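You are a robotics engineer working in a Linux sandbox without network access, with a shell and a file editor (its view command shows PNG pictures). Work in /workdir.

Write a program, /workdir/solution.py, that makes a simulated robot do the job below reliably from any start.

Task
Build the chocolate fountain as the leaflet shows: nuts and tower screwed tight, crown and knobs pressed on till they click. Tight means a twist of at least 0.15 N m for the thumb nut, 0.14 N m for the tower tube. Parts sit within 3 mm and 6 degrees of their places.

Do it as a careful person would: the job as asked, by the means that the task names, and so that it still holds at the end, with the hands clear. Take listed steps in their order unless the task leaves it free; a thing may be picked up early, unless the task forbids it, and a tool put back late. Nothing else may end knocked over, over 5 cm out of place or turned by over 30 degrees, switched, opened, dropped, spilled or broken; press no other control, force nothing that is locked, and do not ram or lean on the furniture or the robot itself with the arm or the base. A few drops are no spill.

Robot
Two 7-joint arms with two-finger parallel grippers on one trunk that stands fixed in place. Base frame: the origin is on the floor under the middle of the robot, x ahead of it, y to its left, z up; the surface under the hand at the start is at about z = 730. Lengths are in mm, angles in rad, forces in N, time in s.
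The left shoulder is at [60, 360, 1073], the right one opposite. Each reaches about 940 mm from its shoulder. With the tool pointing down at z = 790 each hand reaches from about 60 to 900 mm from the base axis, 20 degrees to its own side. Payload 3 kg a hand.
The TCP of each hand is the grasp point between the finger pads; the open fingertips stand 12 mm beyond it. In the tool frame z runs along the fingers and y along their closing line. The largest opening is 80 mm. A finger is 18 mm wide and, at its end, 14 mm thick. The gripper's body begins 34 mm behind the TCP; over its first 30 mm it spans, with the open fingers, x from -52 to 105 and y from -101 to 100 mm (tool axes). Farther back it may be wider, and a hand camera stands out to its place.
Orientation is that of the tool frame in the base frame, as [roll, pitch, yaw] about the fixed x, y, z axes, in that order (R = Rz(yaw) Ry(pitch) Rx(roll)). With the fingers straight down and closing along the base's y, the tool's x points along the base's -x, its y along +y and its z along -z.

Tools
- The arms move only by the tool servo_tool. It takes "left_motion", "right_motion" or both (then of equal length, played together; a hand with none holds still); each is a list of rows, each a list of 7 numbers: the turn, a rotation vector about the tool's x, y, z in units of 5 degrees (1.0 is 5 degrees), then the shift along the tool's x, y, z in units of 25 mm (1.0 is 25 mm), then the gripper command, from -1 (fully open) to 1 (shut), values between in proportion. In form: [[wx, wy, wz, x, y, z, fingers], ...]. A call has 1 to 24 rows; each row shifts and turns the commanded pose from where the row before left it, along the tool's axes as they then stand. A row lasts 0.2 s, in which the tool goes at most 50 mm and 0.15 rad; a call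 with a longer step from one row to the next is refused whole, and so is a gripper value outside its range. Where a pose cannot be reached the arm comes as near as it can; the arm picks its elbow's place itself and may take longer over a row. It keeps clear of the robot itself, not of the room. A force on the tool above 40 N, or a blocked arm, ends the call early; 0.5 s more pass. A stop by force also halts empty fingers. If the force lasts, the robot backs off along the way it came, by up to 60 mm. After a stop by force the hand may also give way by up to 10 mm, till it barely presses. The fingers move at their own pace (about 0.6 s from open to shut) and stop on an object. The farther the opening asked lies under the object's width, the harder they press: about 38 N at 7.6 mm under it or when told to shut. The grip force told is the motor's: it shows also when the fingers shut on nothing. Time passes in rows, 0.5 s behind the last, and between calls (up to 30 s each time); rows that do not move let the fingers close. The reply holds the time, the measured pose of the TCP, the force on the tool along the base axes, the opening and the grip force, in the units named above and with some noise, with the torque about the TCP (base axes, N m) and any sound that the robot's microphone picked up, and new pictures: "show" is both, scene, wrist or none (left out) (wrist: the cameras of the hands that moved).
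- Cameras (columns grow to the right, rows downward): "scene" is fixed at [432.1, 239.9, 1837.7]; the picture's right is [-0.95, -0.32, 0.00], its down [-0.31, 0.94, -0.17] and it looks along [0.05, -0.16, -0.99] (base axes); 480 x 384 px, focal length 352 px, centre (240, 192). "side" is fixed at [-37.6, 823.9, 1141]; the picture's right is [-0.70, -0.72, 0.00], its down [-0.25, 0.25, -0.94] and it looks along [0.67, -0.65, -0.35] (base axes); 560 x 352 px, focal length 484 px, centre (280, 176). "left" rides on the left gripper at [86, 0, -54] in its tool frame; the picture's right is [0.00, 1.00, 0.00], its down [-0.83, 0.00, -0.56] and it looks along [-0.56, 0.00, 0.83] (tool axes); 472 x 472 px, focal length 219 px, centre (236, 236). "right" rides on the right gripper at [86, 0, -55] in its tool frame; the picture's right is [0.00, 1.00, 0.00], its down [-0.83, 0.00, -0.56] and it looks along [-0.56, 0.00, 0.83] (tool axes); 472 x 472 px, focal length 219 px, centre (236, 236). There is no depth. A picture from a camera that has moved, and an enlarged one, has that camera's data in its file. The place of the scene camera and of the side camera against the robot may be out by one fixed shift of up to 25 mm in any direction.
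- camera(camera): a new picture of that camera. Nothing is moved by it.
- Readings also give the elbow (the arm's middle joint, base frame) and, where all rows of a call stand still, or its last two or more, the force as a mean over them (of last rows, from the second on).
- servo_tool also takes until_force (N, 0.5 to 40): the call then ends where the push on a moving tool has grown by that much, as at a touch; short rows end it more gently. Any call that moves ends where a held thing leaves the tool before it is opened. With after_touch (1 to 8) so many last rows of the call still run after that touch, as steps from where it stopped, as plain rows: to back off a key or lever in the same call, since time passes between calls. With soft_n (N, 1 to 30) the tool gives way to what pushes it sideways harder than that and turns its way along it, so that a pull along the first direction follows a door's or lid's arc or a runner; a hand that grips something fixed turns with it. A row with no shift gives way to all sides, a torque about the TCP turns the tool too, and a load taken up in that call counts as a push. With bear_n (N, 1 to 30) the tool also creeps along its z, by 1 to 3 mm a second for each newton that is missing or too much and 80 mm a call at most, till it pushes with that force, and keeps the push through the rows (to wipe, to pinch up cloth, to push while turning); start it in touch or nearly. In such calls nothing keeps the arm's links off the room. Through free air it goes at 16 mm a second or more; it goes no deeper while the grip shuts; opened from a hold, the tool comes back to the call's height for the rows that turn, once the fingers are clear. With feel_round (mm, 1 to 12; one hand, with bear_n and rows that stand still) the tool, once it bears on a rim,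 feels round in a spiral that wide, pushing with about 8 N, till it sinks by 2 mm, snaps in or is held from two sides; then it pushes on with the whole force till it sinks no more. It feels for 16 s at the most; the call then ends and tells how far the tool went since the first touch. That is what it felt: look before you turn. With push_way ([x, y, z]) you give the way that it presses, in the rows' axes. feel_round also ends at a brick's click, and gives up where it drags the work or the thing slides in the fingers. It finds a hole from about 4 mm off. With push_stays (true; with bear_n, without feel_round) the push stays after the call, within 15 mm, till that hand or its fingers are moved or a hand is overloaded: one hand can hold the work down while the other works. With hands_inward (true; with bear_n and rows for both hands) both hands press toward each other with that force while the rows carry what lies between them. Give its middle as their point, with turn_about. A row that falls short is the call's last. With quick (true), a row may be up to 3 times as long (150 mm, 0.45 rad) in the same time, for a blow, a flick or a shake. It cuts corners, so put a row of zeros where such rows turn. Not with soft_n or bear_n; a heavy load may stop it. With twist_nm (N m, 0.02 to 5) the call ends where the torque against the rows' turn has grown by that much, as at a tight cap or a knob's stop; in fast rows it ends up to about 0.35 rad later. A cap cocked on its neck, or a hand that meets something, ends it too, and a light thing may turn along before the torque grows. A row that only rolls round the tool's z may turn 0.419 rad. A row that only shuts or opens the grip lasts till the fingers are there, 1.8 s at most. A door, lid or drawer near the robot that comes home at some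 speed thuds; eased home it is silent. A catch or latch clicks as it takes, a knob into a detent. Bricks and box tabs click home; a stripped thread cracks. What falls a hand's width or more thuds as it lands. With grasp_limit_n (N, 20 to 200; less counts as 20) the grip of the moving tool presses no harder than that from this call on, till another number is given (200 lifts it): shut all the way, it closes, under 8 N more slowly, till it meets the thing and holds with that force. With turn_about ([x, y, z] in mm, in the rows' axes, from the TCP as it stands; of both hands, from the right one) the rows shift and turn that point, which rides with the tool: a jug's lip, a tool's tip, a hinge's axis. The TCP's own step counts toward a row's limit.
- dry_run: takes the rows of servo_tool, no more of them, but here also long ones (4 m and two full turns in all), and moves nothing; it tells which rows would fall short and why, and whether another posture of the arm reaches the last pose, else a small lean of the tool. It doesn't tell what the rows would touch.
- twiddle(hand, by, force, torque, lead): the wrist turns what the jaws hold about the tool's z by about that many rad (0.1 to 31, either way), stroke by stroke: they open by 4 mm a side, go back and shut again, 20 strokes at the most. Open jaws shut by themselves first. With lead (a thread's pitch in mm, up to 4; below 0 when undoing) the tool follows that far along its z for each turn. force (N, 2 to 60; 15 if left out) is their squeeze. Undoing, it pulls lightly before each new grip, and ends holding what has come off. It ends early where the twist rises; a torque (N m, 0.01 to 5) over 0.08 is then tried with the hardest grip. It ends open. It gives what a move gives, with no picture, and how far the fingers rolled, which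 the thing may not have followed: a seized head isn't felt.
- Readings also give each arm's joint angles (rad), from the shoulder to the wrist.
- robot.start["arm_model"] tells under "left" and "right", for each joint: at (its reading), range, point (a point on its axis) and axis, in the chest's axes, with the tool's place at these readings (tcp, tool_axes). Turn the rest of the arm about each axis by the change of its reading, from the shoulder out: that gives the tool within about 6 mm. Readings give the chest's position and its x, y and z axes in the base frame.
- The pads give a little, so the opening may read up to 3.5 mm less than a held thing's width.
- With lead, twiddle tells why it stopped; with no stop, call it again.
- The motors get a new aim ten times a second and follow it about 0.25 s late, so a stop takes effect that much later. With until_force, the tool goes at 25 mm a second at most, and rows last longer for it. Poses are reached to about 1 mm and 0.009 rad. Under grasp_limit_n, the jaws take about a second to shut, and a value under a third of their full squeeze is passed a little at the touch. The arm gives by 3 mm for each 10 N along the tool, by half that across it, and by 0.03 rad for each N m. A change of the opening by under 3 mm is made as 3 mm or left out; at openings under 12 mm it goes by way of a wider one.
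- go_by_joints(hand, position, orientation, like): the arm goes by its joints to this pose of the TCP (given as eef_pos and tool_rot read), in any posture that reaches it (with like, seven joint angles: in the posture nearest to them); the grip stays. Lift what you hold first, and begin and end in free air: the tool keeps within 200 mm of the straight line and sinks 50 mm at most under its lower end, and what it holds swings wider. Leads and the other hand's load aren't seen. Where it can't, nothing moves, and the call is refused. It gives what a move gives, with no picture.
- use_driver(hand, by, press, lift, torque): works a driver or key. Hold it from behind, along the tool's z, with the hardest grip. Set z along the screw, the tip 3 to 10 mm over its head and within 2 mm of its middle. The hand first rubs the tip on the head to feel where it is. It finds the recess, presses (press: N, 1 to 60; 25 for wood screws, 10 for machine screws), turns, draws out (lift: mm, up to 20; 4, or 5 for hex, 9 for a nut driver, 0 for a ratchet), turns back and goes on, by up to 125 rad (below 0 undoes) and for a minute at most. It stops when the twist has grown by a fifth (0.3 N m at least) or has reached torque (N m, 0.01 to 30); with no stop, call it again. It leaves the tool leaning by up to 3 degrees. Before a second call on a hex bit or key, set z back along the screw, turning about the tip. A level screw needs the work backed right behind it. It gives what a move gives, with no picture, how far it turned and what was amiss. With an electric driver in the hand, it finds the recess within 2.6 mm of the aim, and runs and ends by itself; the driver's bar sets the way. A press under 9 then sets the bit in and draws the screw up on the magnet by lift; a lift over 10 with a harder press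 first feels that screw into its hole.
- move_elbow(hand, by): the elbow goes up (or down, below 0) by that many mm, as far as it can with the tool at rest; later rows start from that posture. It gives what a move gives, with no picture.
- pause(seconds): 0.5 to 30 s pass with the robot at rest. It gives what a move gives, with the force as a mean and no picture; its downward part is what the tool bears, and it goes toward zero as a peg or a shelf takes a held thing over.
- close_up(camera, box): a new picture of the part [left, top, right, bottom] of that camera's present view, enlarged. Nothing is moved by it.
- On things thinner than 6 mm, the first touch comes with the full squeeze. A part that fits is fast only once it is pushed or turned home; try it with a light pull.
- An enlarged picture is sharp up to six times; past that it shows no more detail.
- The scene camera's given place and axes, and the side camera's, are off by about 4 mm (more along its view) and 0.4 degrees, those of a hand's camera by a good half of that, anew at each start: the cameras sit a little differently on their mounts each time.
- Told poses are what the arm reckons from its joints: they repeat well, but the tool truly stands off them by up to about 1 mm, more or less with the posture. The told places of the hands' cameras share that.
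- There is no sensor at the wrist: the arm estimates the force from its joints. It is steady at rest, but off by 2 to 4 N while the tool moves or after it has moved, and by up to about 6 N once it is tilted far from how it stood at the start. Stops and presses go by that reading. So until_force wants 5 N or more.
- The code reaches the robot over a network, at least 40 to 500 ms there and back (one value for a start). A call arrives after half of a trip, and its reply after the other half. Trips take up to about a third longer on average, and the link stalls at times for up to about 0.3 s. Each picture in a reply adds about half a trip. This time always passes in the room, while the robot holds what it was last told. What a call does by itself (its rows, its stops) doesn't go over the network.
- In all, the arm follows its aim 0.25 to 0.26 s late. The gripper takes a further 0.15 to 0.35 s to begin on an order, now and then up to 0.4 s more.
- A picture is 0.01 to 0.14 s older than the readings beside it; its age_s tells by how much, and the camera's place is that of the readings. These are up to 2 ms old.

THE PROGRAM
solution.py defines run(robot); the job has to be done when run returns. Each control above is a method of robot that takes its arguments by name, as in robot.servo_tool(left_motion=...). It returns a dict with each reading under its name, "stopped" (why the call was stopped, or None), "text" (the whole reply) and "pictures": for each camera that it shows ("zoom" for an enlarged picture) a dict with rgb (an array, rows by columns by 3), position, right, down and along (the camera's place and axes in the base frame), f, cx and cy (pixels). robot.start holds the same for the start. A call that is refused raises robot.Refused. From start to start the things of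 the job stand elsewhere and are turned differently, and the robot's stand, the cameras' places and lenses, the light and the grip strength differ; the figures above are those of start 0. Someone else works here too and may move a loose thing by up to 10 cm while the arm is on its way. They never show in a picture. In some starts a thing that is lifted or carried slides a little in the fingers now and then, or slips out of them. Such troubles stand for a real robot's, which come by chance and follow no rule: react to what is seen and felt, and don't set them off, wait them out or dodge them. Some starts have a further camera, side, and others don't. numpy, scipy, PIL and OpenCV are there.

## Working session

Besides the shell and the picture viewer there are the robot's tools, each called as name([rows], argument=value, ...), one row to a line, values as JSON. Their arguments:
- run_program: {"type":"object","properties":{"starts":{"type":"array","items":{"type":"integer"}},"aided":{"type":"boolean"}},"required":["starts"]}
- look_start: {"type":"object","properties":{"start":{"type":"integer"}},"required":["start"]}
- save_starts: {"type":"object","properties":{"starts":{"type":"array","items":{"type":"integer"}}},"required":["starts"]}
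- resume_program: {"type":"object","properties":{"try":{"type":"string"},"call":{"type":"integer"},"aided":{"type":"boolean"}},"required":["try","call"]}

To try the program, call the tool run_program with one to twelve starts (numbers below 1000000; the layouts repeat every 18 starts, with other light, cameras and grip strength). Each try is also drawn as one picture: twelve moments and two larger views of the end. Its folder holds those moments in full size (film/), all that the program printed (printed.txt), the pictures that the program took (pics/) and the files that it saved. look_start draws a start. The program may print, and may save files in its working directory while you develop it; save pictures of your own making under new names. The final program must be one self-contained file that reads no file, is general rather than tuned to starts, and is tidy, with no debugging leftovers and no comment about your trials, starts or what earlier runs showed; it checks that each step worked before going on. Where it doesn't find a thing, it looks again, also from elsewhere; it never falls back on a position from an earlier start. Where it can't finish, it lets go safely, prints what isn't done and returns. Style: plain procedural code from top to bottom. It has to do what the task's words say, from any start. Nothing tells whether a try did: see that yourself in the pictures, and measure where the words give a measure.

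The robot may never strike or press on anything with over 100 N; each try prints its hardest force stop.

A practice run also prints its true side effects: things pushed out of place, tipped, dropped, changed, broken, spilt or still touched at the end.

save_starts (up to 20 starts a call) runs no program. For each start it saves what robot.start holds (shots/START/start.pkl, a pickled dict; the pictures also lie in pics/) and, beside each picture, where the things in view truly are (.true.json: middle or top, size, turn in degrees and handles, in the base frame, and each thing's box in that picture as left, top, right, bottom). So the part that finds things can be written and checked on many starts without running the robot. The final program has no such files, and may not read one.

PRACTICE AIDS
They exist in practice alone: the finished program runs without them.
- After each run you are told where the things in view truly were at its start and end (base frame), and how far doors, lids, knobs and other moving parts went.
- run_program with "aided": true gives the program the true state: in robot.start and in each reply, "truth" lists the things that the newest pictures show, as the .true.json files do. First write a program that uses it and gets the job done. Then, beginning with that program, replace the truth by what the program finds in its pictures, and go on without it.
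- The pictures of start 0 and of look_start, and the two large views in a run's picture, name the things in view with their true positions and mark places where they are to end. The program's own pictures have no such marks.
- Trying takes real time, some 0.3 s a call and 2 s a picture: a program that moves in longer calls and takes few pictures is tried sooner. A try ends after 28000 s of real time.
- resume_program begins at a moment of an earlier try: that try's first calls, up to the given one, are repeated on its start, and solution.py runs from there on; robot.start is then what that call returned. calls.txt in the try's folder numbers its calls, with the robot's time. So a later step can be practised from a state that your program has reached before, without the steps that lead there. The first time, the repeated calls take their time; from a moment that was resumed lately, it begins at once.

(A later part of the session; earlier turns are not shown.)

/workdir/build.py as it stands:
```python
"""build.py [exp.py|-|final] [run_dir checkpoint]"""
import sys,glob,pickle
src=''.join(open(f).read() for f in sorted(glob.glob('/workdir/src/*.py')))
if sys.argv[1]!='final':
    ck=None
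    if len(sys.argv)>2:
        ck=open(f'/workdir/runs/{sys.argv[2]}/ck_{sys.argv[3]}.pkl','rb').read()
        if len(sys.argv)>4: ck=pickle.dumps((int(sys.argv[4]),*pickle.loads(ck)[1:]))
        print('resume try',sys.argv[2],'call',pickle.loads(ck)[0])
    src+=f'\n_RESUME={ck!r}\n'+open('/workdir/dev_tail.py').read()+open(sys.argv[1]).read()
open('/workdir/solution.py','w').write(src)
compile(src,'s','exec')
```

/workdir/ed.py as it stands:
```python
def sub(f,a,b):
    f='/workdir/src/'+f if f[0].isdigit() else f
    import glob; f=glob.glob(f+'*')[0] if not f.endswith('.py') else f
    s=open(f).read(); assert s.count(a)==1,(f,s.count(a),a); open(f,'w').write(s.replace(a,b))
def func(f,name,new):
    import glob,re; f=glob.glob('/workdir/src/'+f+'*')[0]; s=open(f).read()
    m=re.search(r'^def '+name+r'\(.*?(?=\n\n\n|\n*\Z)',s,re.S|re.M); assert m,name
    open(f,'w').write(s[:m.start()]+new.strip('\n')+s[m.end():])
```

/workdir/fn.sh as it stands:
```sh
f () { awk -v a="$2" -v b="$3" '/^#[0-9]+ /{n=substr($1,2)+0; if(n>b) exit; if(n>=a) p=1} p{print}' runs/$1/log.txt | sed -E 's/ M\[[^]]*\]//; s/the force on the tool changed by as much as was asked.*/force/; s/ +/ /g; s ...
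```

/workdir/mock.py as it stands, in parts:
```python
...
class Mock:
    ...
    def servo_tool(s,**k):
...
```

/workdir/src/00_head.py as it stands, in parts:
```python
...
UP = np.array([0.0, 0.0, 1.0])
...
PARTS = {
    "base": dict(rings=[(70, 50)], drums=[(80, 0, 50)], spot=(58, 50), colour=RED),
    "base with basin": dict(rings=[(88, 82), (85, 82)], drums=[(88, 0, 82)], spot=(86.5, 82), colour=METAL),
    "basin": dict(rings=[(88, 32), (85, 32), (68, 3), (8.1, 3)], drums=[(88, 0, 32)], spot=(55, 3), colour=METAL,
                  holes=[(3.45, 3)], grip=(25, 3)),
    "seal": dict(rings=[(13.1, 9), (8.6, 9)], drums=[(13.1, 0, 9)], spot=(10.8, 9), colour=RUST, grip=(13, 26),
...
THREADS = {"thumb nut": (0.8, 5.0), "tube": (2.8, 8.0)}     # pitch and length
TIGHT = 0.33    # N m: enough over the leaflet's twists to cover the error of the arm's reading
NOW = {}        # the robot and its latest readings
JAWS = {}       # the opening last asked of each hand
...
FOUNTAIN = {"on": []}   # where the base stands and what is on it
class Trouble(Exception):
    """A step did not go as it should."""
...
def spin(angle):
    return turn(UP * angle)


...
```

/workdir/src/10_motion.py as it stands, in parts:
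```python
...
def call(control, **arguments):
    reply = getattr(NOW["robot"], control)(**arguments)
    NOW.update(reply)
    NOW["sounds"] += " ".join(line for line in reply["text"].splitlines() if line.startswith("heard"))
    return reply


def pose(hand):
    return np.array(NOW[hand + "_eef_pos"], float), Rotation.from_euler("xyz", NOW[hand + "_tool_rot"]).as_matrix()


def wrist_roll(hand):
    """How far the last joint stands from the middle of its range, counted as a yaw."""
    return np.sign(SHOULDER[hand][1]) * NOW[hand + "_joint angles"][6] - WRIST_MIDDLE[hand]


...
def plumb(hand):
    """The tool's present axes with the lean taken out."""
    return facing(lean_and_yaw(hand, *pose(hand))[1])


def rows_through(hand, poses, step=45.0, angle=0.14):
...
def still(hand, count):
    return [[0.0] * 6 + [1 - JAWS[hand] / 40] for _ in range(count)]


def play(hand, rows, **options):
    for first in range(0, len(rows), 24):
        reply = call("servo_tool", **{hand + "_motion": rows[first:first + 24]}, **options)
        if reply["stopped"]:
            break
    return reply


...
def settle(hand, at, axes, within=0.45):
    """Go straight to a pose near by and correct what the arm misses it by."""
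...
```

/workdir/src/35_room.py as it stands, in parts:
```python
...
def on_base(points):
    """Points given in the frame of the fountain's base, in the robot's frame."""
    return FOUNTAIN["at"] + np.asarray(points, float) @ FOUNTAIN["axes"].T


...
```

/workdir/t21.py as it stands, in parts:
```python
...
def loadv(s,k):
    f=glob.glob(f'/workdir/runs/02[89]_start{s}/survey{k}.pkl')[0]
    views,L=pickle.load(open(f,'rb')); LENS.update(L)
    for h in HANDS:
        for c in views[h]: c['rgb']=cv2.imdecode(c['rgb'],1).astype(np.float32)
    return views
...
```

```bash
cd /workdir && timeout 500 python3 t21.py 0 39 46 2>&1 | cut -c1-200; timeout 300 python3 mock.py 0 2 | cut -c1-150; python3 build.py e11.py
```

```text
Traceback (most recent call last):
  File "/workdir/t21.py", line 26, in <module>
    for k in sys.argv[1]: test(int(s),k)
                          ~~~~^^^^^^^^^^
  File "/workdir/t21.py", line 14, in test
    try: take_stock(loadv(s,k),ALL)
         ~~~~~~~~~~^^^^^^^^^^^^^^^^
  File "<string>", line 1061, in take_stock
  File "<string>", line 832, in raised_points
  File "<string>", line 285, in in_view
KeyError: 'size'
0 16s see(tube* +100 0.0) | medium tier:r l0.30 r16 | white knob:l l0.30 r9
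2 12s tube:r l0.35 r22 | move tube | see(tube* +100 0.0)
```

```bash
cd /workdir && sed -i "s/for c in views\[h\]: c\['rgb'\]=cv2.imdecode(c\['rgb'\],1).astype(np.float32)/for c in views[h]: c['rgb']=cv2.imdecode(c['rgb'],1).astype(np.float32); c['size']=np.array(c['rgb'].shape[1::-1])/" t21.py && export OMP_NUM_THREADS=1 && (timeout 550 python3 t21.py 0 36 37 38 39 40 41 42 43 44 2>&1 | cut -c1-130 > v/s1.txt & timeout 550 python3 t21.py 0 45 46 47 48 49 50 51 52 53 2>&1 | cut -c1-130 > v/s2.txt; wait); sed 's/ white.*//' v/s1.txt v/s2.txt; head -3 solution.py; tail -3 solution.py | cut -c1-80
```

```text
36 0 48s yaw1 red 32.0 MISS [] BAD [] low []
37 0 50s yaw2 red 32.0 MISS [] BAD [] low []
38 0 40s yaw-2 red 32.0 MISS [] BAD [] low []
39 0 50s yaw2 red 32.0 MISS [] BAD [] low []
40 0 45s yaw-2 red 32.0 MISS [] BAD [] low []
41 0 41s yaw1 red 32.0 MISS [] BAD [] low []
42 0 39s yaw2 red 32.0 MISS [] BAD [] low [('basin', 0.47)]
43 0 47s yaw-2 red 32.0 MISS [] BAD [] low []
44 0 46s yaw-2 red 32.0 MISS [] BAD [] low []
45 0 34s yaw2 red 32.0 MISS [] BAD [] low []
46 0 42s yaw1 red 32.0 MISS [] BAD [] low []
47 0 49s yaw-2 red 32.0 MISS [] BAD [] low []
48 0 53s yaw2 red 32.0 MISS [] BAD [] low []
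49 0 37s yaw-1 red 32.0 MISS [] BAD [] low []
50 0 52s yaw2 red 32.0 MISS [] BAD [] low []
51 0 35s yaw2 red 32.0 MISS [] BAD [] low []
52 0 46s yaw0 red 32.0 MISS [] BAD [] low []
53 0 46s yaw-2 red 32.0 MISS [] BAD [] low [('auger', 0.53)]
"""Build the chocolate fountain as its leaflet shows. Lengths are in mm, in the robot's base frame."""
import functools
import itertools
    a=HELD[h]; _ch(h); b=HELD[h]; d=np.linalg.norm(a['at']-b['at']); t=np.degree
    if a is b: log('?? HOLD not seen',a['kind'])
    elif d>2 or t>3: log('?? HOLD moved',a['kind'],b['at']-a['at'],round(t,1))
```

run_program(starts=[200,201,202,203,204,205,206,207,208,209,210,211])

```text
start 200: the program ran to its end; ended at 1406 s after 445 calls; force stops 0; side effects: none; picture: runs/040_start200/film.png
truly, at the start (base frame, mm): fountain base middle [615.0, 40.0, 767.0], turned -100.0 degrees; fountain basin middle [496.0, 259.0, 746.0], turned -90.0 degrees; shaft seal middle [440.0, -63.0, 734.0], turned -67.0 degrees; tower foot middle [688.0, 240.0, 741.0], turned 68.0 degrees; auger middle [640.0, -191.0, 814.0], turned -77.0 degrees; large tier middle [746.0, 422.0, 743.0], turned 102.0 degrees; spacer sleeve middle [461.0, 399.0, 737.0], turned 167.0 degrees; medium tier middle [530.0, -321.0, 742.0], turned -35.0 degrees; spacer sleeve middle [388.0, 442.0, 737.0], turned -84.0 degrees; small tier middle [511.0, -147.0, 741.0], turned -69.0 degrees; thumb nut middle [452.0, 2.0, 745.0], turned 120.0 degrees; thumb nut middle [457.0, 61.0, 745.0], turned -161.0 degrees; thumb nut middle [389.0, -192.0, 745.0], turned 171.0 degrees; tower tube middle [847.0, -170.0, 750.0], turned -1.0 degrees; crown middle [777.0, -257.0, 745.0], turned 114.0 degrees;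 heat knob middle [407.0, -317.0, 739.0], turned 49.0 degrees
truly, at the end (base frame, mm): fountain base middle [614.0, 40.0, 767.0], turned -102.0 degrees; fountain basin middle [644.0, 33.0, 796.0], turned -101.0 degrees; shaft seal middle [645.0, 34.0, 787.0], turned -70.0 degrees; tower foot middle [641.0, 45.0, 794.0], turned 18.0 degrees; auger middle [646.0, 33.0, 863.0], turned -79.0 degrees; large tier middle [645.0, 34.0, 835.0], turned 78.0 degrees; spacer sleeve middle [645.0, 34.0, 855.0], turned 158.0 degrees; medium tier middle [645.0, 34.0, 864.0], turned -13.0 degrees; spacer sleeve middle [645.0, 34.0, 883.0], turned -93.0 degrees; small tier middle [645.0, 34.0, 893.0], turned -62.0 degrees; thumb nut middle [688.0, 25.0, 802.0], turned 116.0 degrees; thumb nut middle [631.0, 76.0, 802.0], turned -129.0 degrees; thumb nut middle [615.0, 1.0, 802.0], turned 108.0 degrees; tower tube middle [645.0, 34.0, 854.0], turned 14.0 degrees; crown middle [645.0, 34.0, 922.0], turned 120.0 degrees; heat knob middle [539.0, 88.0, 763.0], turned -20.0 degrees
the tube is not where it was seen
The fountain is built.

start 201: the program ran to its end; ended at 1864 s after 511 calls; force stops 0; side effects: none; picture: runs/040_start201/film.png
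truly, at the start (base frame, mm): fountain base middle [535.0, -1.0, 767.0], turned -90.0 degrees; fountain basin middle [446.0, 194.0, 746.0], turned 83.0 degrees; shaft seal middle [697.0, 19.0, 734.0], turned -86.0 degrees; tower foot middle [642.0, 169.0, 741.0], turned 154.0 degrees; auger middle [630.0, -225.0, 814.0], turned -114.0 degrees; large tier middle [707.0, 336.0, 743.0], turned 148.0 degrees; spacer sleeve middle [367.0, 400.0, 737.0], turned -144.0 degrees; medium tier middle [621.0, -337.0, 742.0], turned 4.0 degrees; spacer sleeve middle [561.0, 381.0, 737.0], turned 148.0 degrees; small tier middle [478.0, -379.0, 741.0], turned 69.0 degrees; thumb nut middle [369.0, -322.0, 745.0], turned -170.0 degrees; thumb nut middle [515.0, -180.0, 745.0], turned -111.0 degrees; thumb nut middle [356.0, -75.0, 745.0], turned -32.0 degrees; tower tube middle [377.0, -2.0, 750.0], turned 180.0 degrees; crown middle [489.0, -270.0, 745.0], turned 98.0 degrees; heat knob middle [414.0, -202.0, 739.0], turned 65.0 degrees
truly, at the end (base frame, mm): fountain base middle [533.0, -1.0, 767.0], turned -92.0 degrees; fountain basin middle [564.0, -1.0, 796.0], turned 148.0 degrees; shaft seal middle [564.0, -1.0, 787.0], turned -121.0 degrees; tower foot middle [558.0, -11.0, 794.0], turned 149.0 degrees; auger middle [564.0, -2.0, 863.0], turned -84.0 degrees; large tier middle [565.0, -2.0, 835.0], turned 141.0 degrees; spacer sleeve middle [565.0, -1.0, 855.0], turned -143.0 degrees; medium tier middle [565.0, -2.0, 864.0], turned 19.0 degrees; spacer sleeve middle [565.0, -1.0, 883.0], turned 105.0 degrees; small tier middle [564.0, -1.0, 893.0], turned 99.0 degrees; thumb nut middle [540.0, -39.0, 802.0], turned 97.0 degrees; thumb nut middle [543.0, 37.0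, 802.0], turned -72.0 degrees; thumb nut middle [608.0, -3.0, 802.0], turned -153.0 degrees; tower tube middle [564.0, -1.0, 854.0], turned -105.0 degrees; crown middle [564.0, -1.0, 922.0], turned 98.0 degrees; heat knob middle [451.0, 34.0, 763.0], turned 20.0 degrees
the thumb nut did not get tight
the large tier could not be lifted
the left hand did not get where it was sent
The fountain is built.

start 202: the program ran to its end; ended at 1532 s after 528 calls; force stops 0; side effects: none; picture: runs/040_start202/film.png
truly, at the start (base frame, mm): fountain base middle [489.0, 153.0, 767.0], turned -86.0 degrees; fountain basin middle [388.0, 391.0, 746.0], turned -74.0 degrees; shaft seal middle [456.0, 18.0, 734.0], turned -121.0 degrees; tower foot middle [605.0, 359.0, 741.0], turned -82.0 degrees; auger middle [576.0, -91.0, 814.0], turned -90.0 degrees; large tier middle [593.0, 504.0, 743.0], turned 109.0 degrees; spacer sleeve middle [298.0, 547.0, 737.0], turned -123.0 degrees; medium tier middle [567.0, -241.0, 742.0], turned -99.0 degrees; spacer sleeve middle [402.0, 546.0, 737.0], turned 82.0 degrees; small tier middle [334.0, -239.0, 741.0], turned 59.0 degrees; thumb nut middle [636.0, 102.0, 745.0], turned 9.0 degrees; thumb nut middle [454.0, -43.0, 745.0], turned -74.0 degrees; thumb nut middle [326.0, 125.0, 745.0], turned -173.0 degrees; tower tube middle [515.0, -104.0, 750.0], turned 160.0 degrees; crown middle [450.0, -235.0, 745.0], turned -151.0 degrees; heat knob middle [322.0, -53.0, 739.0], turned 101.0 degrees
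truly, at the end (base frame, mm): fountain base middle [486.0, 152.0, 767.0], turned -87.0 degrees; fountain basin middle [517.0, 156.0, 796.0], turned -87.0 degrees; shaft seal middle [517.0, 155.0, 787.0], turned -118.0 degrees; tower foot middle [528.0, 155.0, 794.0], turned -87.0 degrees; auger middle [516.0, 155.0, 863.0], turned -89.0 degrees; large tier middle [517.0, 155.0, 835.0], turned 96.0 degrees; spacer sleeve middle [517.0, 155.0, 883.0], turned -134.0 degrees; medium tier middle [517.0, 155.0, 864.0], turned -95.0 degrees; spacer sleeve middle [517.0, 155.0, 855.0], turned 70.0 degrees; small tier middle [517.0, 154.0, 893.0], turned 64.0 degrees; thumb nut middle [498.0, 115.0, 802.0], turned -157.0 degrees; thumb nut middle [561.0, 157.0, 802.0], turned -73.0 degrees; thumb nut middle [493.0, 191.0, 802.0], turned -142.0 degrees; tower tube middle [517.0, 155.0, 854.0], turned -100.0 degrees; crown middle [517.0, 155.0, 922.0], turned -146.0 degrees; heat knob middle [402.0, 179.0, 763.0], turned 152.0 degrees
the left camera could not be measured
the seal is not properly between the fingers
the seal does not go into its place
the sleeve is not where it was seen
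The fountain is built.

start 203: the program ran to its end; ended at 1693 s after 452 calls; force stops 0; side effects: none; picture: runs/040_start203/film.png
truly, at the start (base frame, mm): fountain base middle [627.0, -32.0, 767.0], turned -89.0 degrees; fountain basin middle [496.0, 159.0, 746.0], turned -90.0 degrees; shaft seal middle [435.0, 22.0, 734.0], turned 13.0 degrees; tower foot middle [707.0, 186.0, 741.0], turned -94.0 degrees; auger middle [724.0, -270.0, 814.0], turned -89.0 degrees; large tier middle [636.0, 319.0, 743.0], turned -90.0 degrees; spacer sleeve middle [424.0, 317.0, 737.0], turned 70.0 degrees; medium tier middle [611.0, -411.0, 742.0], turned -93.0 degrees; spacer sleeve middle [514.0, 318.0, 737.0], turned -47.0 degrees; small tier middle [455.0, -434.0, 741.0], turned -83.0 degrees; thumb nut middle [636.0, -236.0, 745.0], turned 16.0 degrees; thumb nut middle [388.0, -231.0, 745.0], turned -10.0 degrees; thumb nut middle [432.0, -171.0, 745.0], turned 138.0 degrees; tower tube middle [756.0, -77.0, 750.0], turned 146.0 degrees; crown middle [765.0, -352.0, 745.0], turned 144.0 degrees; heat knob middle [520.0, -159.0, 739.0], turned 179.0 degrees
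truly, at the end (base frame, mm): fountain base middle [623.0, -31.0, 767.0], turned -94.0 degrees; fountain basin middle [654.0, -32.0, 796.0], turned -95.0 degrees; shaft seal middle [654.0, -33.0, 787.0], turned 10.0 degrees; tower foot middle [666.0, -33.0, 794.0], turned -94.0 degrees; auger middle [653.0, -33.0, 863.0], turned -65.0 degrees; large tier middle [654.0, -32.0, 835.0], turned -110.0 degrees; spacer sleeve middle [654.0, -32.0, 855.0], turned 72.0 degrees; medium tier middle [655.0, -32.0, 864.0], turned -77.0 degrees; spacer sleeve middle [654.0, -32.0, 883.0], turned -74.0 degrees; small tier middle [654.0, -32.0, 893.0], turned -66.0 degrees; thumb nut middle [630.0, -70.0, 802.0], turned -28.0 degrees; thumb nut middle [635.0, 6.0, 802.0], turned 41.0 degrees; thumb nut middle [698.0, -36.0, 802.0], turned 137.0 degrees; tower tube middle [655.0, -32.0, 854.0], turned 131.0 degrees; crown middle [655.0, -32.0, 922.0], turned 147.0 degrees; heat knob middle [543.0, 7.0, 763.0], turned 120.0 degrees
the thumb nut did not get tight
The fountain is built.

start 204: the program ran to its end; ended at 1568 s after 508 calls; force stops 0; side effects: none; picture: runs/040_start204/film.png
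truly, at the start (base frame, mm): fountain base middle [587.0, -34.0, 767.0], turned -94.0 degrees; fountain basin middle [476.0, 163.0, 746.0], turned -91.0 degrees; shaft seal middle [442.0, 29.0, 734.0], turned -180.0 degrees; tower foot middle [668.0, 176.0, 741.0], turned -169.0 degrees; auger middle [686.0, -266.0, 814.0], turned -103.0 degrees; large tier middle [617.0, 331.0, 743.0], turned -88.0 degrees; spacer sleeve middle [432.0, 334.0, 737.0], turned -176.0 degrees; medium tier middle [772.0, -396.0, 742.0], turned -109.0 degrees; spacer sleeve middle [517.0, 311.0, 737.0], turned 92.0 degrees; small tier middle [442.0, -307.0, 741.0], turned -102.0 degrees; thumb nut middle [365.0, -340.0, 745.0], turned 20.0 degrees; thumb nut middle [370.0, 38.0, 745.0], turned -73.0 degrees; thumb nut middle [421.0, -47.0, 745.0], turned 127.0 degrees; tower tube middle [542.0, -290.0, 750.0], turned -79.0 degrees; crown middle [396.0, -127.0, 745.0], turned -46.0 degrees; heat knob middle [522.0, -202.0, 739.0], turned 171.0 degrees
truly, at the end (base frame, mm): fountain base middle [585.0, -35.0, 767.0], turned -95.0 degrees; fountain basin middle [616.0, -39.0, 796.0], turned -95.0 degrees; shaft seal middle [615.0, -38.0, 787.0], turned -156.0 degrees; tower foot middle [627.0, -38.0, 794.0], turned -95.0 degrees; auger middle [616.0, -36.0, 863.0], turned -87.0 degrees; large tier middle [616.0, -37.0, 835.0], turned -107.0 degrees; spacer sleeve middle [617.0, -37.0, 883.0], turned 165.0 degrees; medium tier middle [616.0, -37.0, 864.0], turned -98.0 degrees; spacer sleeve middle [616.0, -37.0, 855.0], turned 88.0 degrees; small tier middle [617.0, -37.0, 893.0], turned -92.0 degrees; thumb nut middle [590.0, -73.0, 802.0], turned -98.0 degrees; thumb nut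 middle [660.0, -41.0, 802.0], turned -60.0 degrees; thumb nut middle [597.0, 3.0, 802.0], turned 163.0 degrees; tower tube middle [616.0, -37.0, 854.0], turned -82.0 degrees; crown middle [616.0, -37.0, 922.0], turned -35.0 degrees; heat knob middle [505.0, 5.0, 763.0], turned 122.0 degrees
the seal is not properly between the fingers
the seal is not properly between the fingers
the seal has slipped out of the fingers
the seal is not properly between the fingers
The fountain is built.

start 205: the program ran to its end; ended at 1444 s after 413 calls; force stops 0; side effects: none; picture: runs/040_start205/film.png
truly, at the start (base frame, mm): fountain base middle [589.0, -8.0, 767.0], turned 86.0 degrees; fountain basin middle [446.0, 209.0, 746.0], turned -90.0 degrees; shaft seal middle [328.0, 144.0, 734.0], turned 175.0 degrees; tower foot middle [674.0, 161.0, 741.0], turned -110.0 degrees; auger middle [595.0, -258.0, 814.0], turned -65.0 degrees; large tier middle [640.0, 352.0, 743.0], turned 66.0 degrees; spacer sleeve middle [375.0, 363.0, 737.0], turned 107.0 degrees; medium tier middle [498.0, -383.0, 742.0], turned -105.0 degrees; spacer sleeve middle [443.0, 381.0, 737.0], turned 92.0 degrees; small tier middle [353.0, -215.0, 741.0], turned -35.0 degrees; thumb nut middle [403.0, -132.0, 745.0], turned -99.0 degrees; thumb nut middle [408.0, 72.0, 745.0], turned 96.0 degrees; thumb nut middle [429.0, 11.0, 745.0], turned -24.0 degrees; tower tube middle [675.0, -353.0, 750.0], turned -79.0 degrees; crown middle [453.0, -270.0, 745.0], turned -178.0 degrees; heat knob middle [334.0, -319.0, 739.0], turned -88.0 degrees
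truly, at the end (base frame, mm): fountain base middle [584.0, -6.0, 767.0], turned 87.0 degrees; fountain basin middle [553.0, -2.0, 796.0], turned -153.0 degrees; shaft seal middle [553.0, -3.0, 787.0], turned -171.0 degrees; tower foot middle [559.0, -14.0, 794.0], turned -153.0 degrees; auger middle [553.0, -4.0, 863.0], turned -49.0 degrees; large tier middle [554.0, -4.0, 835.0], turned 49.0 degrees; spacer sleeve middle [554.0, -3.0, 855.0], turned 103.0 degrees; medium tier middle [554.0, -4.0, 864.0], turned -80.0 degrees; spacer sleeve middle [554.0, -4.0, 883.0], turned 72.0 degrees; small tier middle [554.0, -4.0, 893.0], turned -25.0 degrees; thumb nut middle [577.0, 33.0, 802.0], turned 175.0 degrees; thumb nut middle [573.0, -43.0, 802.0], turned 47.0 degrees; thumb nut middle [509.0, -1.0, 802.0], turned -81.0 degrees; tower tube middle [554.0, -4.0, 854.0], turned -60.0 degrees; crown middle [554.0, -4.0, 922.0], turned -167.0 degrees; heat knob middle [665.0, -43.0, 763.0], turned -122.0 degrees
The fountain is built.

start 206: the program ran to its end; ended at 1474 s after 490 calls; force stops 0; side effects: none; picture: runs/040_start206/film.png
truly, at the start (base frame, mm): fountain base middle [579.0, 56.0, 767.0], turned -92.0 degrees; fountain basin middle [509.0, 251.0, 746.0], turned -91.0 degrees; shaft seal middle [638.0, 216.0, 734.0], turned 12.0 degrees; tower foot middle [726.0, 257.0, 741.0], turned -17.0 degrees; auger middle [701.0, -157.0, 814.0], turned -88.0 degrees; large tier middle [731.0, 399.0, 743.0], turned -97.0 degrees; spacer sleeve middle [369.0, 182.0, 737.0], turned -12.0 degrees; medium tier middle [626.0, -290.0, 742.0], turned -88.0 degrees; spacer sleeve middle [467.0, 427.0, 737.0], turned -178.0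 degrees; small tier middle [435.0, -294.0, 741.0], turned 115.0 degrees; thumb nut middle [351.0, -98.0, 745.0], turned 17.0 degrees; thumb nut middle [383.0, -35.0, 745.0], turned 126.0 degrees; thumb nut middle [492.0, -72.0, 745.0], turned -111.0 degrees; tower tube middle [634.0, -173.0, 750.0], turned 169.0 degrees; crown middle [560.0, -160.0, 745.0], turned 92.0 degrees; heat knob middle [450.0, -177.0, 739.0], turned 94.0 degrees
truly, at the end (base frame, mm): fountain base middle [579.0, 56.0, 767.0], turned -92.0 degrees; fountain basin middle [610.0, 57.0, 796.0], turned -93.0 degrees; tower foot middle [605.0, 65.0, 794.0], turned 28.0 degrees; auger middle [610.0, 56.0, 863.0], turned -90.0 degrees; large tier middle [610.0, 55.0, 835.0], turned -124.0 degrees; spacer sleeve middle [610.0, 55.0, 855.0], turned -14.0 degrees; medium tier middle [611.0, 55.0, 864.0], turned -59.0 degrees; spacer sleeve middle [610.0, 55.0, 883.0], turned -166.0 degrees; small tier middle [610.0, 55.0, 893.0], turned 143.0 degrees; thumb nut middle [589.0, 94.0, 802.0], turned -30.0 degrees; thumb nut middle [654.0, 53.0, 802.0], turned 140.0 degrees; thumb nut middle [586.0, 18.0, 802.0], turned -117.0 degrees; tower tube middle [610.0, 55.0, 854.0], turned 132.0 degrees; crown middle [610.0, 55.0, 922.0], turned 91.0 degrees; heat knob middle [497.0, 92.0, 763.0], turned 48.0 degrees; flow knob middle [495.0, 28.0, 763.0], turned 105.0 degrees
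the left hand did not get where it was sent
the sleeve could not be lifted
The fountain is built.

start 207: the program ran to its end; ended at 1357 s after 425 calls; force stops 0; side effects: none; picture: runs/040_start207/film.png
truly, at the start (base frame, mm): fountain base middle [685.0, -1.0, 767.0], turned -90.0 degrees; fountain basin middle [542.0, 235.0, 746.0], turned -4.0 degrees; shaft seal middle [679.0, 262.0, 734.0], turned -3.0 degrees; tower foot middle [811.0, 230.0, 741.0], turned -114.0 degrees; auger middle [776.0, -241.0, 814.0], turned -90.0 degrees; large tier middle [751.0, 373.0, 743.0], turned -95.0 degrees; spacer sleeve middle [535.0, 390.0, 737.0], turned 140.0 degrees; medium tier middle [587.0, -251.0, 742.0], turned -178.0 degrees; spacer sleeve middle [618.0, 371.0, 737.0], turned -159.0 degrees; small tier middle [604.0, -384.0, 741.0], turned -173.0 degrees; thumb nut middle [840.0, 118.0, 745.0], turned 56.0 degrees; thumb nut middle [583.0, -162.0, 745.0], turned -19.0 degrees; thumb nut middle [499.0, 104.0, 745.0], turned -162.0 degrees; tower tube middle [728.0, 166.0, 750.0], turned 40.0 degrees; crown middle [725.0, -357.0, 745.0], turned -39.0 degrees; heat knob middle [505.0, -13.0, 739.0], turned -110.0 degrees
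truly, at the end (base frame, mm): fountain base middle [685.0, 2.0, 767.0], turned -94.0 degrees; fountain basin middle [716.0, 2.0, 796.0], turned 26.0 degrees; shaft seal middle [716.0, 1.0, 787.0], turned -4.0 degrees; tower foot middle [727.0, 0.0, 794.0], turned -93.0 degrees; auger middle [716.0, 2.0, 863.0], turned -84.0 degrees; large tier middle [716.0, 1.0, 835.0], turned -111.0 degrees; spacer sleeve middle [716.0, 1.0, 855.0], turned 139.0 degrees; medium tier middle [716.0, 1.0, 864.0], turned -163.0 degrees; spacer sleeve middle [716.0, 1.0, 883.0], turned -175.0 degrees; small tier middle [716.0, 1.0, 893.0], turned -158.0 degrees; thumb nut middle [691.0, -36.0, 802.0], turned 26.0 degrees; thumb nut middle [696.0, 40.0, 802.0], turned 30.0 degrees; thumb nut middle [760.0, -2.0, 802.0], turned 170.0 degrees; tower tube middle [716.0, 1.0, 854.0], turned 41.0 degrees; crown middle [716.0, 1.0, 922.0], turned -39.0 degrees; heat knob middle [604.0, 40.0, 763.0], turned -156.0 degrees
The fountain is built.

start 208: the program ran to its end; ended at 2286 s after 479 calls; force stops 0; side effects: none; picture: runs/040_start208/film.png
truly, at the start (base frame, mm): fountain base middle [501.0, -13.0, 767.0], turned -91.0 degrees; fountain basin middle [401.0, 225.0, 746.0], turned 0.0 degrees; shaft seal middle [670.0, -111.0, 734.0], turned 33.0 degrees; tower foot middle [588.0, 169.0, 741.0], turned -17.0 degrees; auger middle [685.0, -271.0, 814.0], turned -79.0 degrees; large tier middle [567.0, 365.0, 743.0], turned -91.0 degrees; spacer sleeve middle [422.0, 414.0, 737.0], turned -13.0 degrees; medium tier middle [525.0, -359.0, 742.0], turned 10.0 degrees; spacer sleeve middle [678.0, 323.0, 737.0], turned -9.0 degrees; small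 tier middle [392.0, -282.0, 741.0], turned -28.0 degrees; thumb nut middle [414.0, -136.0, 745.0], turned -79.0 degrees; thumb nut middle [361.0, -171.0, 745.0], turned 151.0 degrees; thumb nut middle [328.0, 1.0, 745.0], turned 13.0 degrees; tower tube middle [710.0, 17.0, 750.0], turned 113.0 degrees; crown middle [535.0, -249.0, 745.0], turned -133.0 degrees; heat knob middle [378.0, 105.0, 739.0], turned 10.0 degrees
truly, at the end (base frame, mm): fountain base middle [493.0, -8.0, 767.0], turned -94.0 degrees; fountain basin middle [524.0, -12.0, 796.0], turned -94.0 degrees; shaft seal middle [523.0, -11.0, 787.0], turned 26.0 degrees; tower foot middle [519.0, 0.0, 794.0], turned 26.0 degrees; auger middle [523.0, -11.0, 863.0], turned -56.0 degrees; large tier middle [524.0, -11.0, 835.0], turned -120.0 degrees; spacer sleeve middle [524.0, -11.0, 855.0], turned -13.0 degrees; medium tier middle [524.0, -10.0, 864.0], turned 41.0 degrees; spacer sleeve middle [525.0, -10.0, 883.0], turned -41.0 degrees; small tier middle [524.0, -10.0, 893.0], turned 1.0 degrees; thumb nut middle [504.0, 29.0, 802.0], turned -56.0 degrees; thumb nut middle [499.0, -47.0, 802.0], turned 66.0 degrees; thumb nut middle [568.0, -13.0, 802.0], turned 23.0 degrees; tower tube middle [524.0, -10.0, 854.0], turned -109.0 degrees; crown middle [524.0, -10.0, 922.0], turned -134.0 degrees; heat knob middle [412.0, 30.0, 763.0], turned 24.0 degrees
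the thumb nut did not get tight
The fountain is built.

start 209: the program ran to its end; ended at 1472 s after 490 calls; force stops 0; side effects: none; picture: runs/040_start209/film.png
truly, at the start (base frame, mm): fountain base middle [609.0, 118.0, 767.0], turned -90.0 degrees; fountain basin middle [546.0, 359.0, 746.0], turned -90.0 degrees; shaft seal middle [421.0, 359.0, 734.0], turned 38.0 degrees; tower foot middle [731.0, 282.0, 741.0], turned -105.0 degrees; auger middle [767.0, -52.0, 814.0], turned -91.0 degrees; large tier middle [685.0, 526.0, 743.0], turned -88.0 degrees; spacer sleeve middle [449.0, 535.0, 737.0], turned -60.0 degrees; medium tier middle [691.0, -200.0, 742.0], turned -34.0 degrees; spacer sleeve middle [552.0, 499.0, 737.0], turned 71.0 degrees; small tier middle [524.0, -235.0, 741.0], turned -84.0 degrees; thumb nut middle [493.0, 232.0, 745.0], turned -49.0 degrees; thumb nut middle [452.0, 56.0, 745.0], turned 36.0 degrees; thumb nut middle [426.0, -145.0, 745.0], turned -41.0 degrees; tower tube middle [844.0, 109.0, 750.0], turned -15.0 degrees; crown middle [548.0, -104.0, 745.0], turned 179.0 degrees; heat knob middle [616.0, -102.0, 739.0], turned 21.0 degrees
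truly, at the end (base frame, mm): fountain base middle [608.0, 118.0, 767.0], turned -93.0 degrees; fountain basin middle [639.0, 115.0, 796.0], turned -92.0 degrees; shaft seal middle [639.0, 116.0, 787.0], turned 21.0 degrees; tower foot middle [651.0, 115.0, 794.0], turned -93.0 degrees; auger middle [638.0, 117.0, 863.0], turned -94.0 degrees; large tier middle [639.0, 116.0, 835.0], turned -85.0 degrees; spacer sleeve middle [640.0, 117.0, 883.0], turned -82.0 degrees; medium tier middle [640.0, 116.0, 864.0], turned -4.0 degrees; spacer sleeve middle [640.0, 117.0, 855.0], turned 71.0 degrees; small tier middle [640.0, 116.0, 893.0], turned -54.0 degrees; thumb nut middle [615.0, 79.0, 802.0], turned -161.0 degrees; thumb nut middle [683.0, 114.0, 802.0], turned -47.0 degrees; thumb nut middle [619.0, 155.0, 802.0], turned -41.0 degrees; tower tube middle [640.0, 116.0, 854.0], turned 96.0 degrees; crown middle [640.0, 116.0, 922.0], turned 179.0 degrees; heat knob middle [527.0, 154.0, 763.0], turned -25.0 degrees
the seal is not properly between the fingers
the large tier has slipped out of the fingers
the left hand did not get where it was sent
The fountain is built.

start 210: the program ran to its end; ended at 1616 s after 478 calls; force stops 0; side effects: none; picture: runs/040_start210/film.png
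truly, at the start (base frame, mm): fountain base middle [512.0, 25.0, 767.0], turned -84.0 degrees; fountain basin middle [414.0, 268.0, 746.0], turned -177.0 degrees; shaft seal middle [673.0, 127.0, 734.0], turned -41.0 degrees; tower foot middle [584.0, 242.0, 741.0], turned -126.0 degrees; auger middle [630.0, -204.0, 814.0], turned -84.0 degrees; large tier middle [586.0, 419.0, 743.0], turned -90.0 degrees; spacer sleeve middle [374.0, 420.0, 737.0], turned -143.0 degrees; medium tier middle [538.0, -337.0, 742.0], turned -1.0 degrees; spacer sleeve middle [474.0, 431.0, 737.0], turned 31.0 degrees; small tier middle [341.0, -327.0, 741.0], turned -9.0 degrees; thumb nut middle [421.0, -254.0, 745.0], turned 132.0 degrees; thumb nut middle [333.0, -24.0, 745.0], turned -91.0 degrees; thumb nut middle [730.0, -219.0, 745.0], turned -35.0 degrees; tower tube middle [681.0, -94.0, 750.0], turned -10.0 degrees; crown middle [406.0, -131.0, 745.0], turned -70.0 degrees; heat knob middle [352.0, 22.0, 739.0], turned -82.0 degrees
truly, at the end (base frame, mm): fountain base middle [512.0, 27.0, 767.0], turned -86.0 degrees; fountain basin middle [543.0, 28.0, 796.0], turned 155.0 degrees; shaft seal middle [543.0, 29.0, 787.0], turned -37.0 degrees; tower foot middle [553.0, 30.0, 794.0], turned -85.0 degrees; auger middle [542.0, 29.0, 863.0], turned -85.0 degrees; large tier middle [542.0, 29.0, 835.0], turned -111.0 degrees; spacer sleeve middle [542.0, 29.0, 855.0], turned -152.0 degrees; medium tier middle [542.0, 29.0, 864.0], turned 21.0 degrees; spacer sleeve middle [542.0, 30.0, 883.0], turned 7.0 degrees; small tier middle [542.0, 29.0, 893.0], turned -20.0 degrees; thumb nut middle [518.0, 66.0, 802.0], turned 147.0 degrees; thumb nut middle [586.0, 33.0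, 802.0], turned -61.0 degrees; thumb nut middle [523.0, -10.0, 802.0], turned -34.0 degrees; tower tube middle [542.0, 29.0, 854.0], turned -23.0 degrees; crown middle [542.0, 29.0, 922.0], turned -63.0 degrees; heat knob middle [426.0, 53.0, 763.0], turned -135.0 degrees
the left camera could not be measured
the tube could not be lifted
the left hand did not get where it was sent
The fountain is built.

start 211: the program ran to its end; ended at 1316 s after 422 calls; force stops 0; side effects: none; picture: runs/040_start211/film.png
truly, at the start (base frame, mm): fountain base middle [628.0, 94.0, 767.0], turned -89.0 degrees; fountain basin middle [481.0, 290.0, 746.0], turned -86.0 degrees; shaft seal middle [727.0, 363.0, 734.0], turned -36.0 degrees; tower foot middle [724.0, 276.0, 741.0], turned -91.0 degrees; auger middle [661.0, -129.0, 814.0], turned -100.0 degrees; large tier middle [633.0, 475.0, 743.0], turned -88.0 degrees; spacer sleeve middle [397.0, 441.0, 737.0], turned 117.0 degrees; medium tier middle [676.0, -278.0, 742.0], turned 26.0 degrees; spacer sleeve middle [503.0, 464.0, 737.0], turned 143.0 degrees; small tier middle [526.0, -258.0, 741.0], turned 13.0 degrees; thumb nut middle [515.0, -151.0, 745.0], turned 123.0 degrees; thumb nut middle [751.0, -142.0, 745.0], turned 122.0 degrees; thumb nut middle [407.0, -275.0, 745.0], turned -34.0 degrees; tower tube middle [604.0, -134.0, 750.0], turned -162.0 degrees; crown middle [435.0, -100.0, 745.0], turned 95.0 degrees; heat knob middle [499.0, -73.0, 739.0], turned -60.0 degrees
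truly, at the end (base frame, mm): fountain base middle [627.0, 93.0, 767.0], turned -90.0 degrees; fountain basin middle [659.0, 95.0, 796.0], turned -90.0 degrees; shaft seal middle [658.0, 94.0, 787.0], turned -31.0 degrees; tower foot middle [669.0, 94.0, 794.0], turned -90.0 degrees; auger middle [657.0, 94.0, 863.0], turned -97.0 degrees; large tier middle [658.0, 93.0, 835.0], turned -102.0 degrees; spacer sleeve middle [658.0, 94.0, 855.0], turned 119.0 degrees; medium tier middle [658.0, 95.0, 864.0], turned 27.0 degrees; spacer sleeve middle [658.0, 94.0, 883.0], turned 128.0 degrees; small tier middle [657.0, 94.0, 893.0], turned 44.0 degrees; thumb nut middle [702.0, 93.0, 802.0], turned 140.0 degrees; thumb nut middle [636.0, 55.0, 802.0], turned 125.0 degrees; thumb nut middle [636.0, 131.0, 802.0], turned 46.0 degrees; tower tube middle [658.0, 94.0, 854.0], turned 107.0 degrees; crown middle [658.0, 94.0, 922.0], turned 96.0 degrees; heat knob middle [544.0, 125.0, 763.0], turned -103.0 degrees
The fountain is built.
```

```bash
cd /workdir; cat > tw.py <<'E'
import sys,re
for run in sys.argv[1:]:
    out=[];last=None
    for l in open(f'runs/{run}/log.txt'):
        if l.startswith(('-- thumb','-- tube','-- (again')) and 'found' not in l: out.append('\n   '+l[3:9].strip()+':')
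        m=re.search(r'^#(\d+) .* t\d+ \[\s*([-\d.]+)\s+([-\d.]+)\s+([-\d.]+)',l)
        if not m: continue
        p=[float(x) for x in m.groups()[1:]]
        if 'twidd' in l:
            r=float(re.search(r'rolled: ([\d.]+)',l).group(1)); n=re.search(r'strokes: (\d+)',l).group(1); d=((p[0]-last[0])**2+(p[1]-last[1])**2)**.5
            st=l.split('stopped:')[1].strip() if 'stopped:' in l else ''
            out.append(f'{r:.1f}/{n}@{last[2]-800:.0f}{p[2]-last[2]:+.1f}'+('*' if 'twist at' in st else f'[#{m.group(1)} {st[:50]}]' if st else '')+(f'(xy{d:.0f})' if d>2 else ''))
        last=p
    print(run,' '.join(out))
E
python3 tw.py 040_start{201,203,208,205}; grep -A3 -B6 "checkpoint 02" runs/040_start206/log.txt | grep loc | tail -1
```

```text
040_start201 
   thumb: 8.0/4@25-1.2 8.0/4@24-0.8 8.0/4@23-1.0 8.0/4@22-0.9 7.0/5@21-0.2* 8.0/4@21+1.9 1.5/3@20+0.5* 8.0/4@20+2.4 4.3/5@20+0.5* 8.0/6@20+0.9 4.3/6@20+0.3* 
   (again: 0.9/2@20-0.2* 2.6/4@20-0.1* 
   thumb: 8.0/4@25-2.2 8.0/4@24-1.3 8.0/4@23-1.5 8.0/5@22-1.7 8.0/6@21-1.6 0.7/2@19+0.1* 0.0/2@20+0.0* 
   thumb: 8.0/4@24-0.5 8.0/4@24-1.5 8.0/4@23-0.7 8.0/4@22-0.9 6.6/5@21-0.1* 2.7/4@20+0.4* 
   tube t: 8.0/4@113-3.9 8.0/4@109-3.0 2.8/4@106-1.3* 0.2/2@105+0.1* 
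   (again: 
   (again:
040_start203 
   thumb: 8.0/4@25-1.1 8.0/4@24-0.5 8.0/4@23-0.7 8.0/4@23-0.9 6.1/4@22+0.6* 0.4/2@21-0.1* 
   thumb: 8.0/4@25-1.4 8.0/4@24-1.4 8.0/4@23-1.0 8.0/4@22-1.1 8.0/4@21-0.7 1.9/3@20-0.2* 0.3/2@20+0.0* 
   thumb: 8.0/4@25-1.1 8.0/4@24-1.3 8.0/4@23-1.0 8.0/4@22-1.7 6.6/5@21-0.3* 8.0/6@21-0.2 0.0/2@20+0.2* 7.9/8@20-0.9(xy2) 0.0/2@20+0.0* 8.0/6@20+0.9(xy2) 0.0/2@21+0.1* 
   (again: 0.0/2@20+0.1* 8.0/5@20+0.6 8.0/7@20-0.5 0.0/2@20-0.1* 0.3/2@20+0.0* 
   tube t: 8.0/4@113-3.4 8.0/4@110-3.1 2.6/4@107-1.2* 0.3/2@105-0.1*
040_start208 
   thumb: 8.0/4@26-1.3 8.0/4@24-0.5 8.0/4@23-1.0 8.0/4@22-0.8 6.3/4@22+0.3* 8.0/5@20+1.8 0.0/2@20+0.1* 0.3/2@20+0.2* 
   thumb: 8.0/4@25-0.3 8.0/4@25+0.1 8.0/4@23-0.4 8.0/4@22+0.2 8.0/4@22+1.2 4.6/5@19+1.1* 8.0/8@20+2.8 8.0/4@20+2.6 5.7/8@20+0.4* 8.0/8@20+2.4 0.8/4@20+0.1* 
   (again: 8.0/6@20+2.0 0.0/2@20-0.1* 8.0/6@20+2.9 5.7/4@21+2.6* 8.0/6@20+2.8 8.0/5@19+3.1 0.0/2@20-0.1* 8.0/4@20+3.1 8.0/4@20+2.4 0.0/2@21-0.1* 2.3/4@21+0.1* 
   thumb: 8.0/4@25-1.0 8.0/4@24+0.5 8.0/4@23-0.4 8.0/4@23-0.4 6.1/5@21+1.1* 8.0/4@20+2.3 4.0/5@20+0.4* 0.0/2@20-0.1* 
   tube t: 8.0/4@113-2.8 8.0/4@110-2.9 2.9/4@106-1.1* 0.3/2@105+0.1*
040_start205 
   thumb: 8.0/4@25-0.6 8.0/4@24+0.0 8.0/4@23-0.9 8.0/4@22-0.4 5.9/4@21-0.4* 1.3/3@20+0.3* 
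   thumb: 8.0/4@25-1.0 8.0/4@24-0.8 8.0/4@24+0.1 8.0/4@22-1.1 6.6/5@20-0.2* 0.0/2@20+0.0* 
   thumb: 8.0/4@25-0.5 8.0/4@24-0.4 8.0/4@23-1.5 8.0/4@22-0.7 6.3/5@21-0.5* 7.5/6@21+1.9*(xy2) 
   tube t: 8.0/4@113-3.3 8.0/4@109-4.2 2.7/4@105-1.0* 0.0/2@104+0.2*
    loc [608.39  55.62 782.66] moved [-0.58  0.25 -0.34] tilt [ 0. -0.] dyaw 0.0 share 0.72
```

```bash
cd /workdir && cat > p11.py <<'E'
from ed import *
func('60','screw_home','''
def screw_home(hand, kind, place, height):
    """Turn a part that stands so high over its place to the end of its thread, and once more after it feels tight.

    If the base slides on the table meanwhile, the hand goes with it."""
    (pitch, length), (level, width), tight = THREADS[kind], PARTS[kind]["grip"], False
    for _ in range(int(length / pitch) + 5):
        settle(hand, on_base(place) + UP * (height + level + 2), plumb(hand))
        angle = 3.0 + float(height) / pitch * 2 * np.pi if tight else 8.0
        reply = call("twiddle", hand=hand, by=angle, force=30, torque=TIGHT, lead=pitch)
        JAWS[hand] = NOW[hand + "_opening"]
        if JAWS[hand] < width - 5:
            break
        FOUNTAIN["at"] = FOUNTAIN["at"] + (pose(hand)[0] - on_base(place)) * (1, 1, 0)
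        if tight:
            break
        height = max(height - pitch * reply.get("fingers rolled", 0.0) / (2 * np.pi), 0.0)
        tight = "twist" in (reply["stopped"] or "") and height < 1.2
    at, axes = pose(hand)
    back = spin(np.clip(wrist_roll(hand), -2, 2) - wrist_roll(hand))
    play(hand, rows_through(hand, [(at + 35 * UP, axes), (at + 35 * UP, back @ axes)], 20.0) + still(hand, 2))
    if not tight:
        raise Trouble(f"the {kind} did not get tight")
''')
E
python3 p11.py; grep -l crack runs/0[34]*/log.txt; python3 tw.py $(cd runs; ls -d 039* 040*) | grep -E "thumb:|tube t:" | python3 -c "
import sys,re,collections
C=collections.defaultdict(list)
for l in sys.stdin:
    s=0
    for t in l.split(':',1)[1].split():
        m=re.match(r'([\d.]+)/',t)
        if m: s+=float(m.group(1))
        if '*' in t: C[l.split()[0]].append(round(s)); break
for k in C: print(k,sorted(collections.Counter(C[k]).items()))"
for r in 202 204 209; do echo == $r; awk '/^-- seal/{p=1} /^-- foot/{p=0} p' runs/040_start$r/log.txt | grep -E -B1 "TROUBLE|pick seal|set down" | grep -v '^--$' | sed -E 's/ M\[[^]]*\]//; s/ +/ /g; s/ j\[[^]]*\]//' | cut -c1-150; done; grep -h -A8 "pick seal" runs/0{39,40}*/log.txt | grep -E "(left|right)=1 t" | sed -E 's/.* o([0-9.]+) g([0-9.]+).*/\1:\2/' | tr '\n' ' '
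```

```text
thumb: [(38, 44), (39, 7), (40, 1), (41, 1), (42, 4), (43, 1), (45, 1)]
tube [(18, 1), (19, 19)]
== 202
#75 dry every row is in reach
 pick seal right [455.72 18.14 742.96] lean 0.0 room 11.9
#79 servo right=1 t168 [455.8 18.1 742.8] F[ 0.9 -0.1 1.1] o37.8 g0.1 
!! TROUBLE the seal is not properly between the fingers
#99 dry every row is in reach
 pick seal left [456.81 17.78 745.09] lean 0.3 room 11.6
#111 servo left=3 until_force=7.0 t238 [521. 153.8 801.5] F[ 0.2 -1.7 4.1] o24.8 g8.0 stopped in row 3 (left hand): the force on the tool changed by a
!! TROUBLE the seal does not go into its place
?? HOLD moved seal [ 4.03 -0.31 -1.29] 20.0
-- (set down seal )
#138 dry every row is in reach
 pick seal left [420.52 277.09 742.95] lean 0.0 room 17.8
== 204
#56 dry every row is in reach
 pick seal left [441.35 29.74 742.97] lean 0.0 room 21.0
#60 servo left=1 t121 [440.9 29.8 742.5] F[-1.4 1.3 0.1] o38.1 g0.0 
!! TROUBLE the seal is not properly between the fingers
#80 dry every row is in reach
 pick seal left [441.31 30.14 742.96] lean 0.0 room 21.0
#84 servo left=1 t186 [441.8 30.4 742.6] F[-2.5 -1.3 0. ] o38.1 g0.0 
!! TROUBLE the seal is not properly between the fingers
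#104 dry every row is in reach
 pick seal left [441.15 30.73 742.97] lean 0.0 room 14.8
#108 servo left=3 t248 [441.1 30.9 783.3] F[-1.4 0.9 -0.5] o22.9 g0.1 
!! TROUBLE the seal has slipped out of the fingers
#128 dry every row is in reach
 pick seal right [440.82 30.25 742.95] lean 0.0 room 14.6
#132 servo right=1 t313 [441. 30.1 742.6] F[ 0.6 0.2 -0.5] o38.1 g0.1 
!! TROUBLE the seal is not properly between the fingers
#152 dry every row is in reach
 pick seal left [440.86 31.1 742.96] lean 0.0 room 17.1
== 209
#71 dry every row is in reach
 pick seal left [422.39 359.07 742.96] lean 0.0 room 40.0
#75 servo left=1 t143 [422.8 359. 743. ] F[ 0. -1.5 -0.4] o38.0 g0.0 
!! TROUBLE the seal is not properly between the fingers
#95 dry every row is in reach
 pick seal left [423.4 359.45 742.96] lean 0.0 room 40.0
23.6:2.1 23.3:3.1 22.9:4.1 23.6:2.7 24.0:2.5 23.4:2.1 23.4:3.4 23.0:3.5 23.2:2.1 23.2:3.1 23.5:2.6 23.1:3.5 22.8:4.6 18.5:14.3 37.8:0.1 23.4:1.8 23.4:2.3 23.2:2.6 18.9:13.5 38.1:0.0 18.9:14.1 38.1:0.0 21.7:2.9 18.9:13.5 38.1:0.1 22.9:3.0 23.8:2.5 23.2:2.6 21.8:6.1 23.5:2.1 18.1:16.7 38.0:0.0 23.6:2.5 23.0:2.9 23.8:2.8 
```

```bash
cd /workdir && . ./fn.sh; f 040_start204 58 60; f 040_start204 106 108; f 040_start202 105 111 170; cat > solution.py <<'E'
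def run(robot):
    def j(w,n=1):
        r=robot.servo_tool(left_motion=[[0]*6+[1-w/40]]*n)
        print(f"{w}x{n}->{r['left_opening']}:{r['left_grip_force']}{'!' if r['stopped'] else ''}",end='  ')
        return r['left_opening']
    for rep in range(6):
        j(38); o=j(23); j(23,3)
        if o<21: j(23.5); j(23.5,3); j(22.5,3)
        print()
    for rep in range(5):
        j(29); o=j(23); j(23,3); print()
    for rep in range(5):
        j(38); o=j(23,6); j(23,3); print()
    for rep in range(3):
        j(38); j(0); j(23); j(23,3); print()
E
```

```text
#58 servo left=4 until_force=9 t119 [441.1 29.7 742.7] F[-0.6 1.7 0.6] o37.8 g0.1 
#59 servo left=1 t120 [440.9 29.6 742.9] F[-1.6 1.6 3.1] o18.9 g13.5 stopped in row 1 (left hand): the held thing left the tool; the commanded pose is now the measured one
#60 servo left=1 t121 [440.9 29.8 742.5] F[-1.4 1.3 0.1] o38.1 g0.0 
!! TROUBLE the seal is not properly between the fingers
#106 servo left=4 until_force=9 t245 [441.5 30.3 743.1] F[-1.7 0.4 0.3] o38.1 g0.1 
#107 servo left=1 t247 [441.4 30.3 743.3] F[-0.7 1.3 0.7] o21.7 g2.9 stopped in row 1 (left hand): the held thing left the tool; the commanded pose is now the measured one
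#108 servo left=3 t248 [441.1 30.9 783.3] F[-1.4 0.9 -0.5] o22.9 g0.1 
!! TROUBLE the seal has slipped out of the fingers
#107 servo left=6 t232 [520.7 153.8 823.8] F[ 0.4 -1.2 2.5] o23.4 g2.2 
 loc [520.58 154.95 810.14] moved [0.21 0.31 0.01] tilt [ 0.17 -0.06] dyaw 0.0 share 0.64
 loc [520.57 155.08 810.26] moved [0.2 0.44 0.13] tilt [ 0.22 -0.04] dyaw -0.2 share 0.66
#109 servo left=14 until_force=7.0 t236 [521. 153.8 803.5] F[ 0.5 -3. 3.5] o24.8 g8.4 stopped in row 13 (left hand): force
#110 servo left=4 until_force=7.0 t237 [521.1 153.6 801.8] F[-0.2 -2.7 4.4] o24.8 g8.3 stopped in row 3 (left hand): force
#111 servo left=3 until_force=7.0 t238 [521. 153.8 801.5] F[ 0.2 -1.7 4.1] o24.8 g8.0 stopped in row 3 (left hand): force
!! TROUBLE the seal does not go into its place
```

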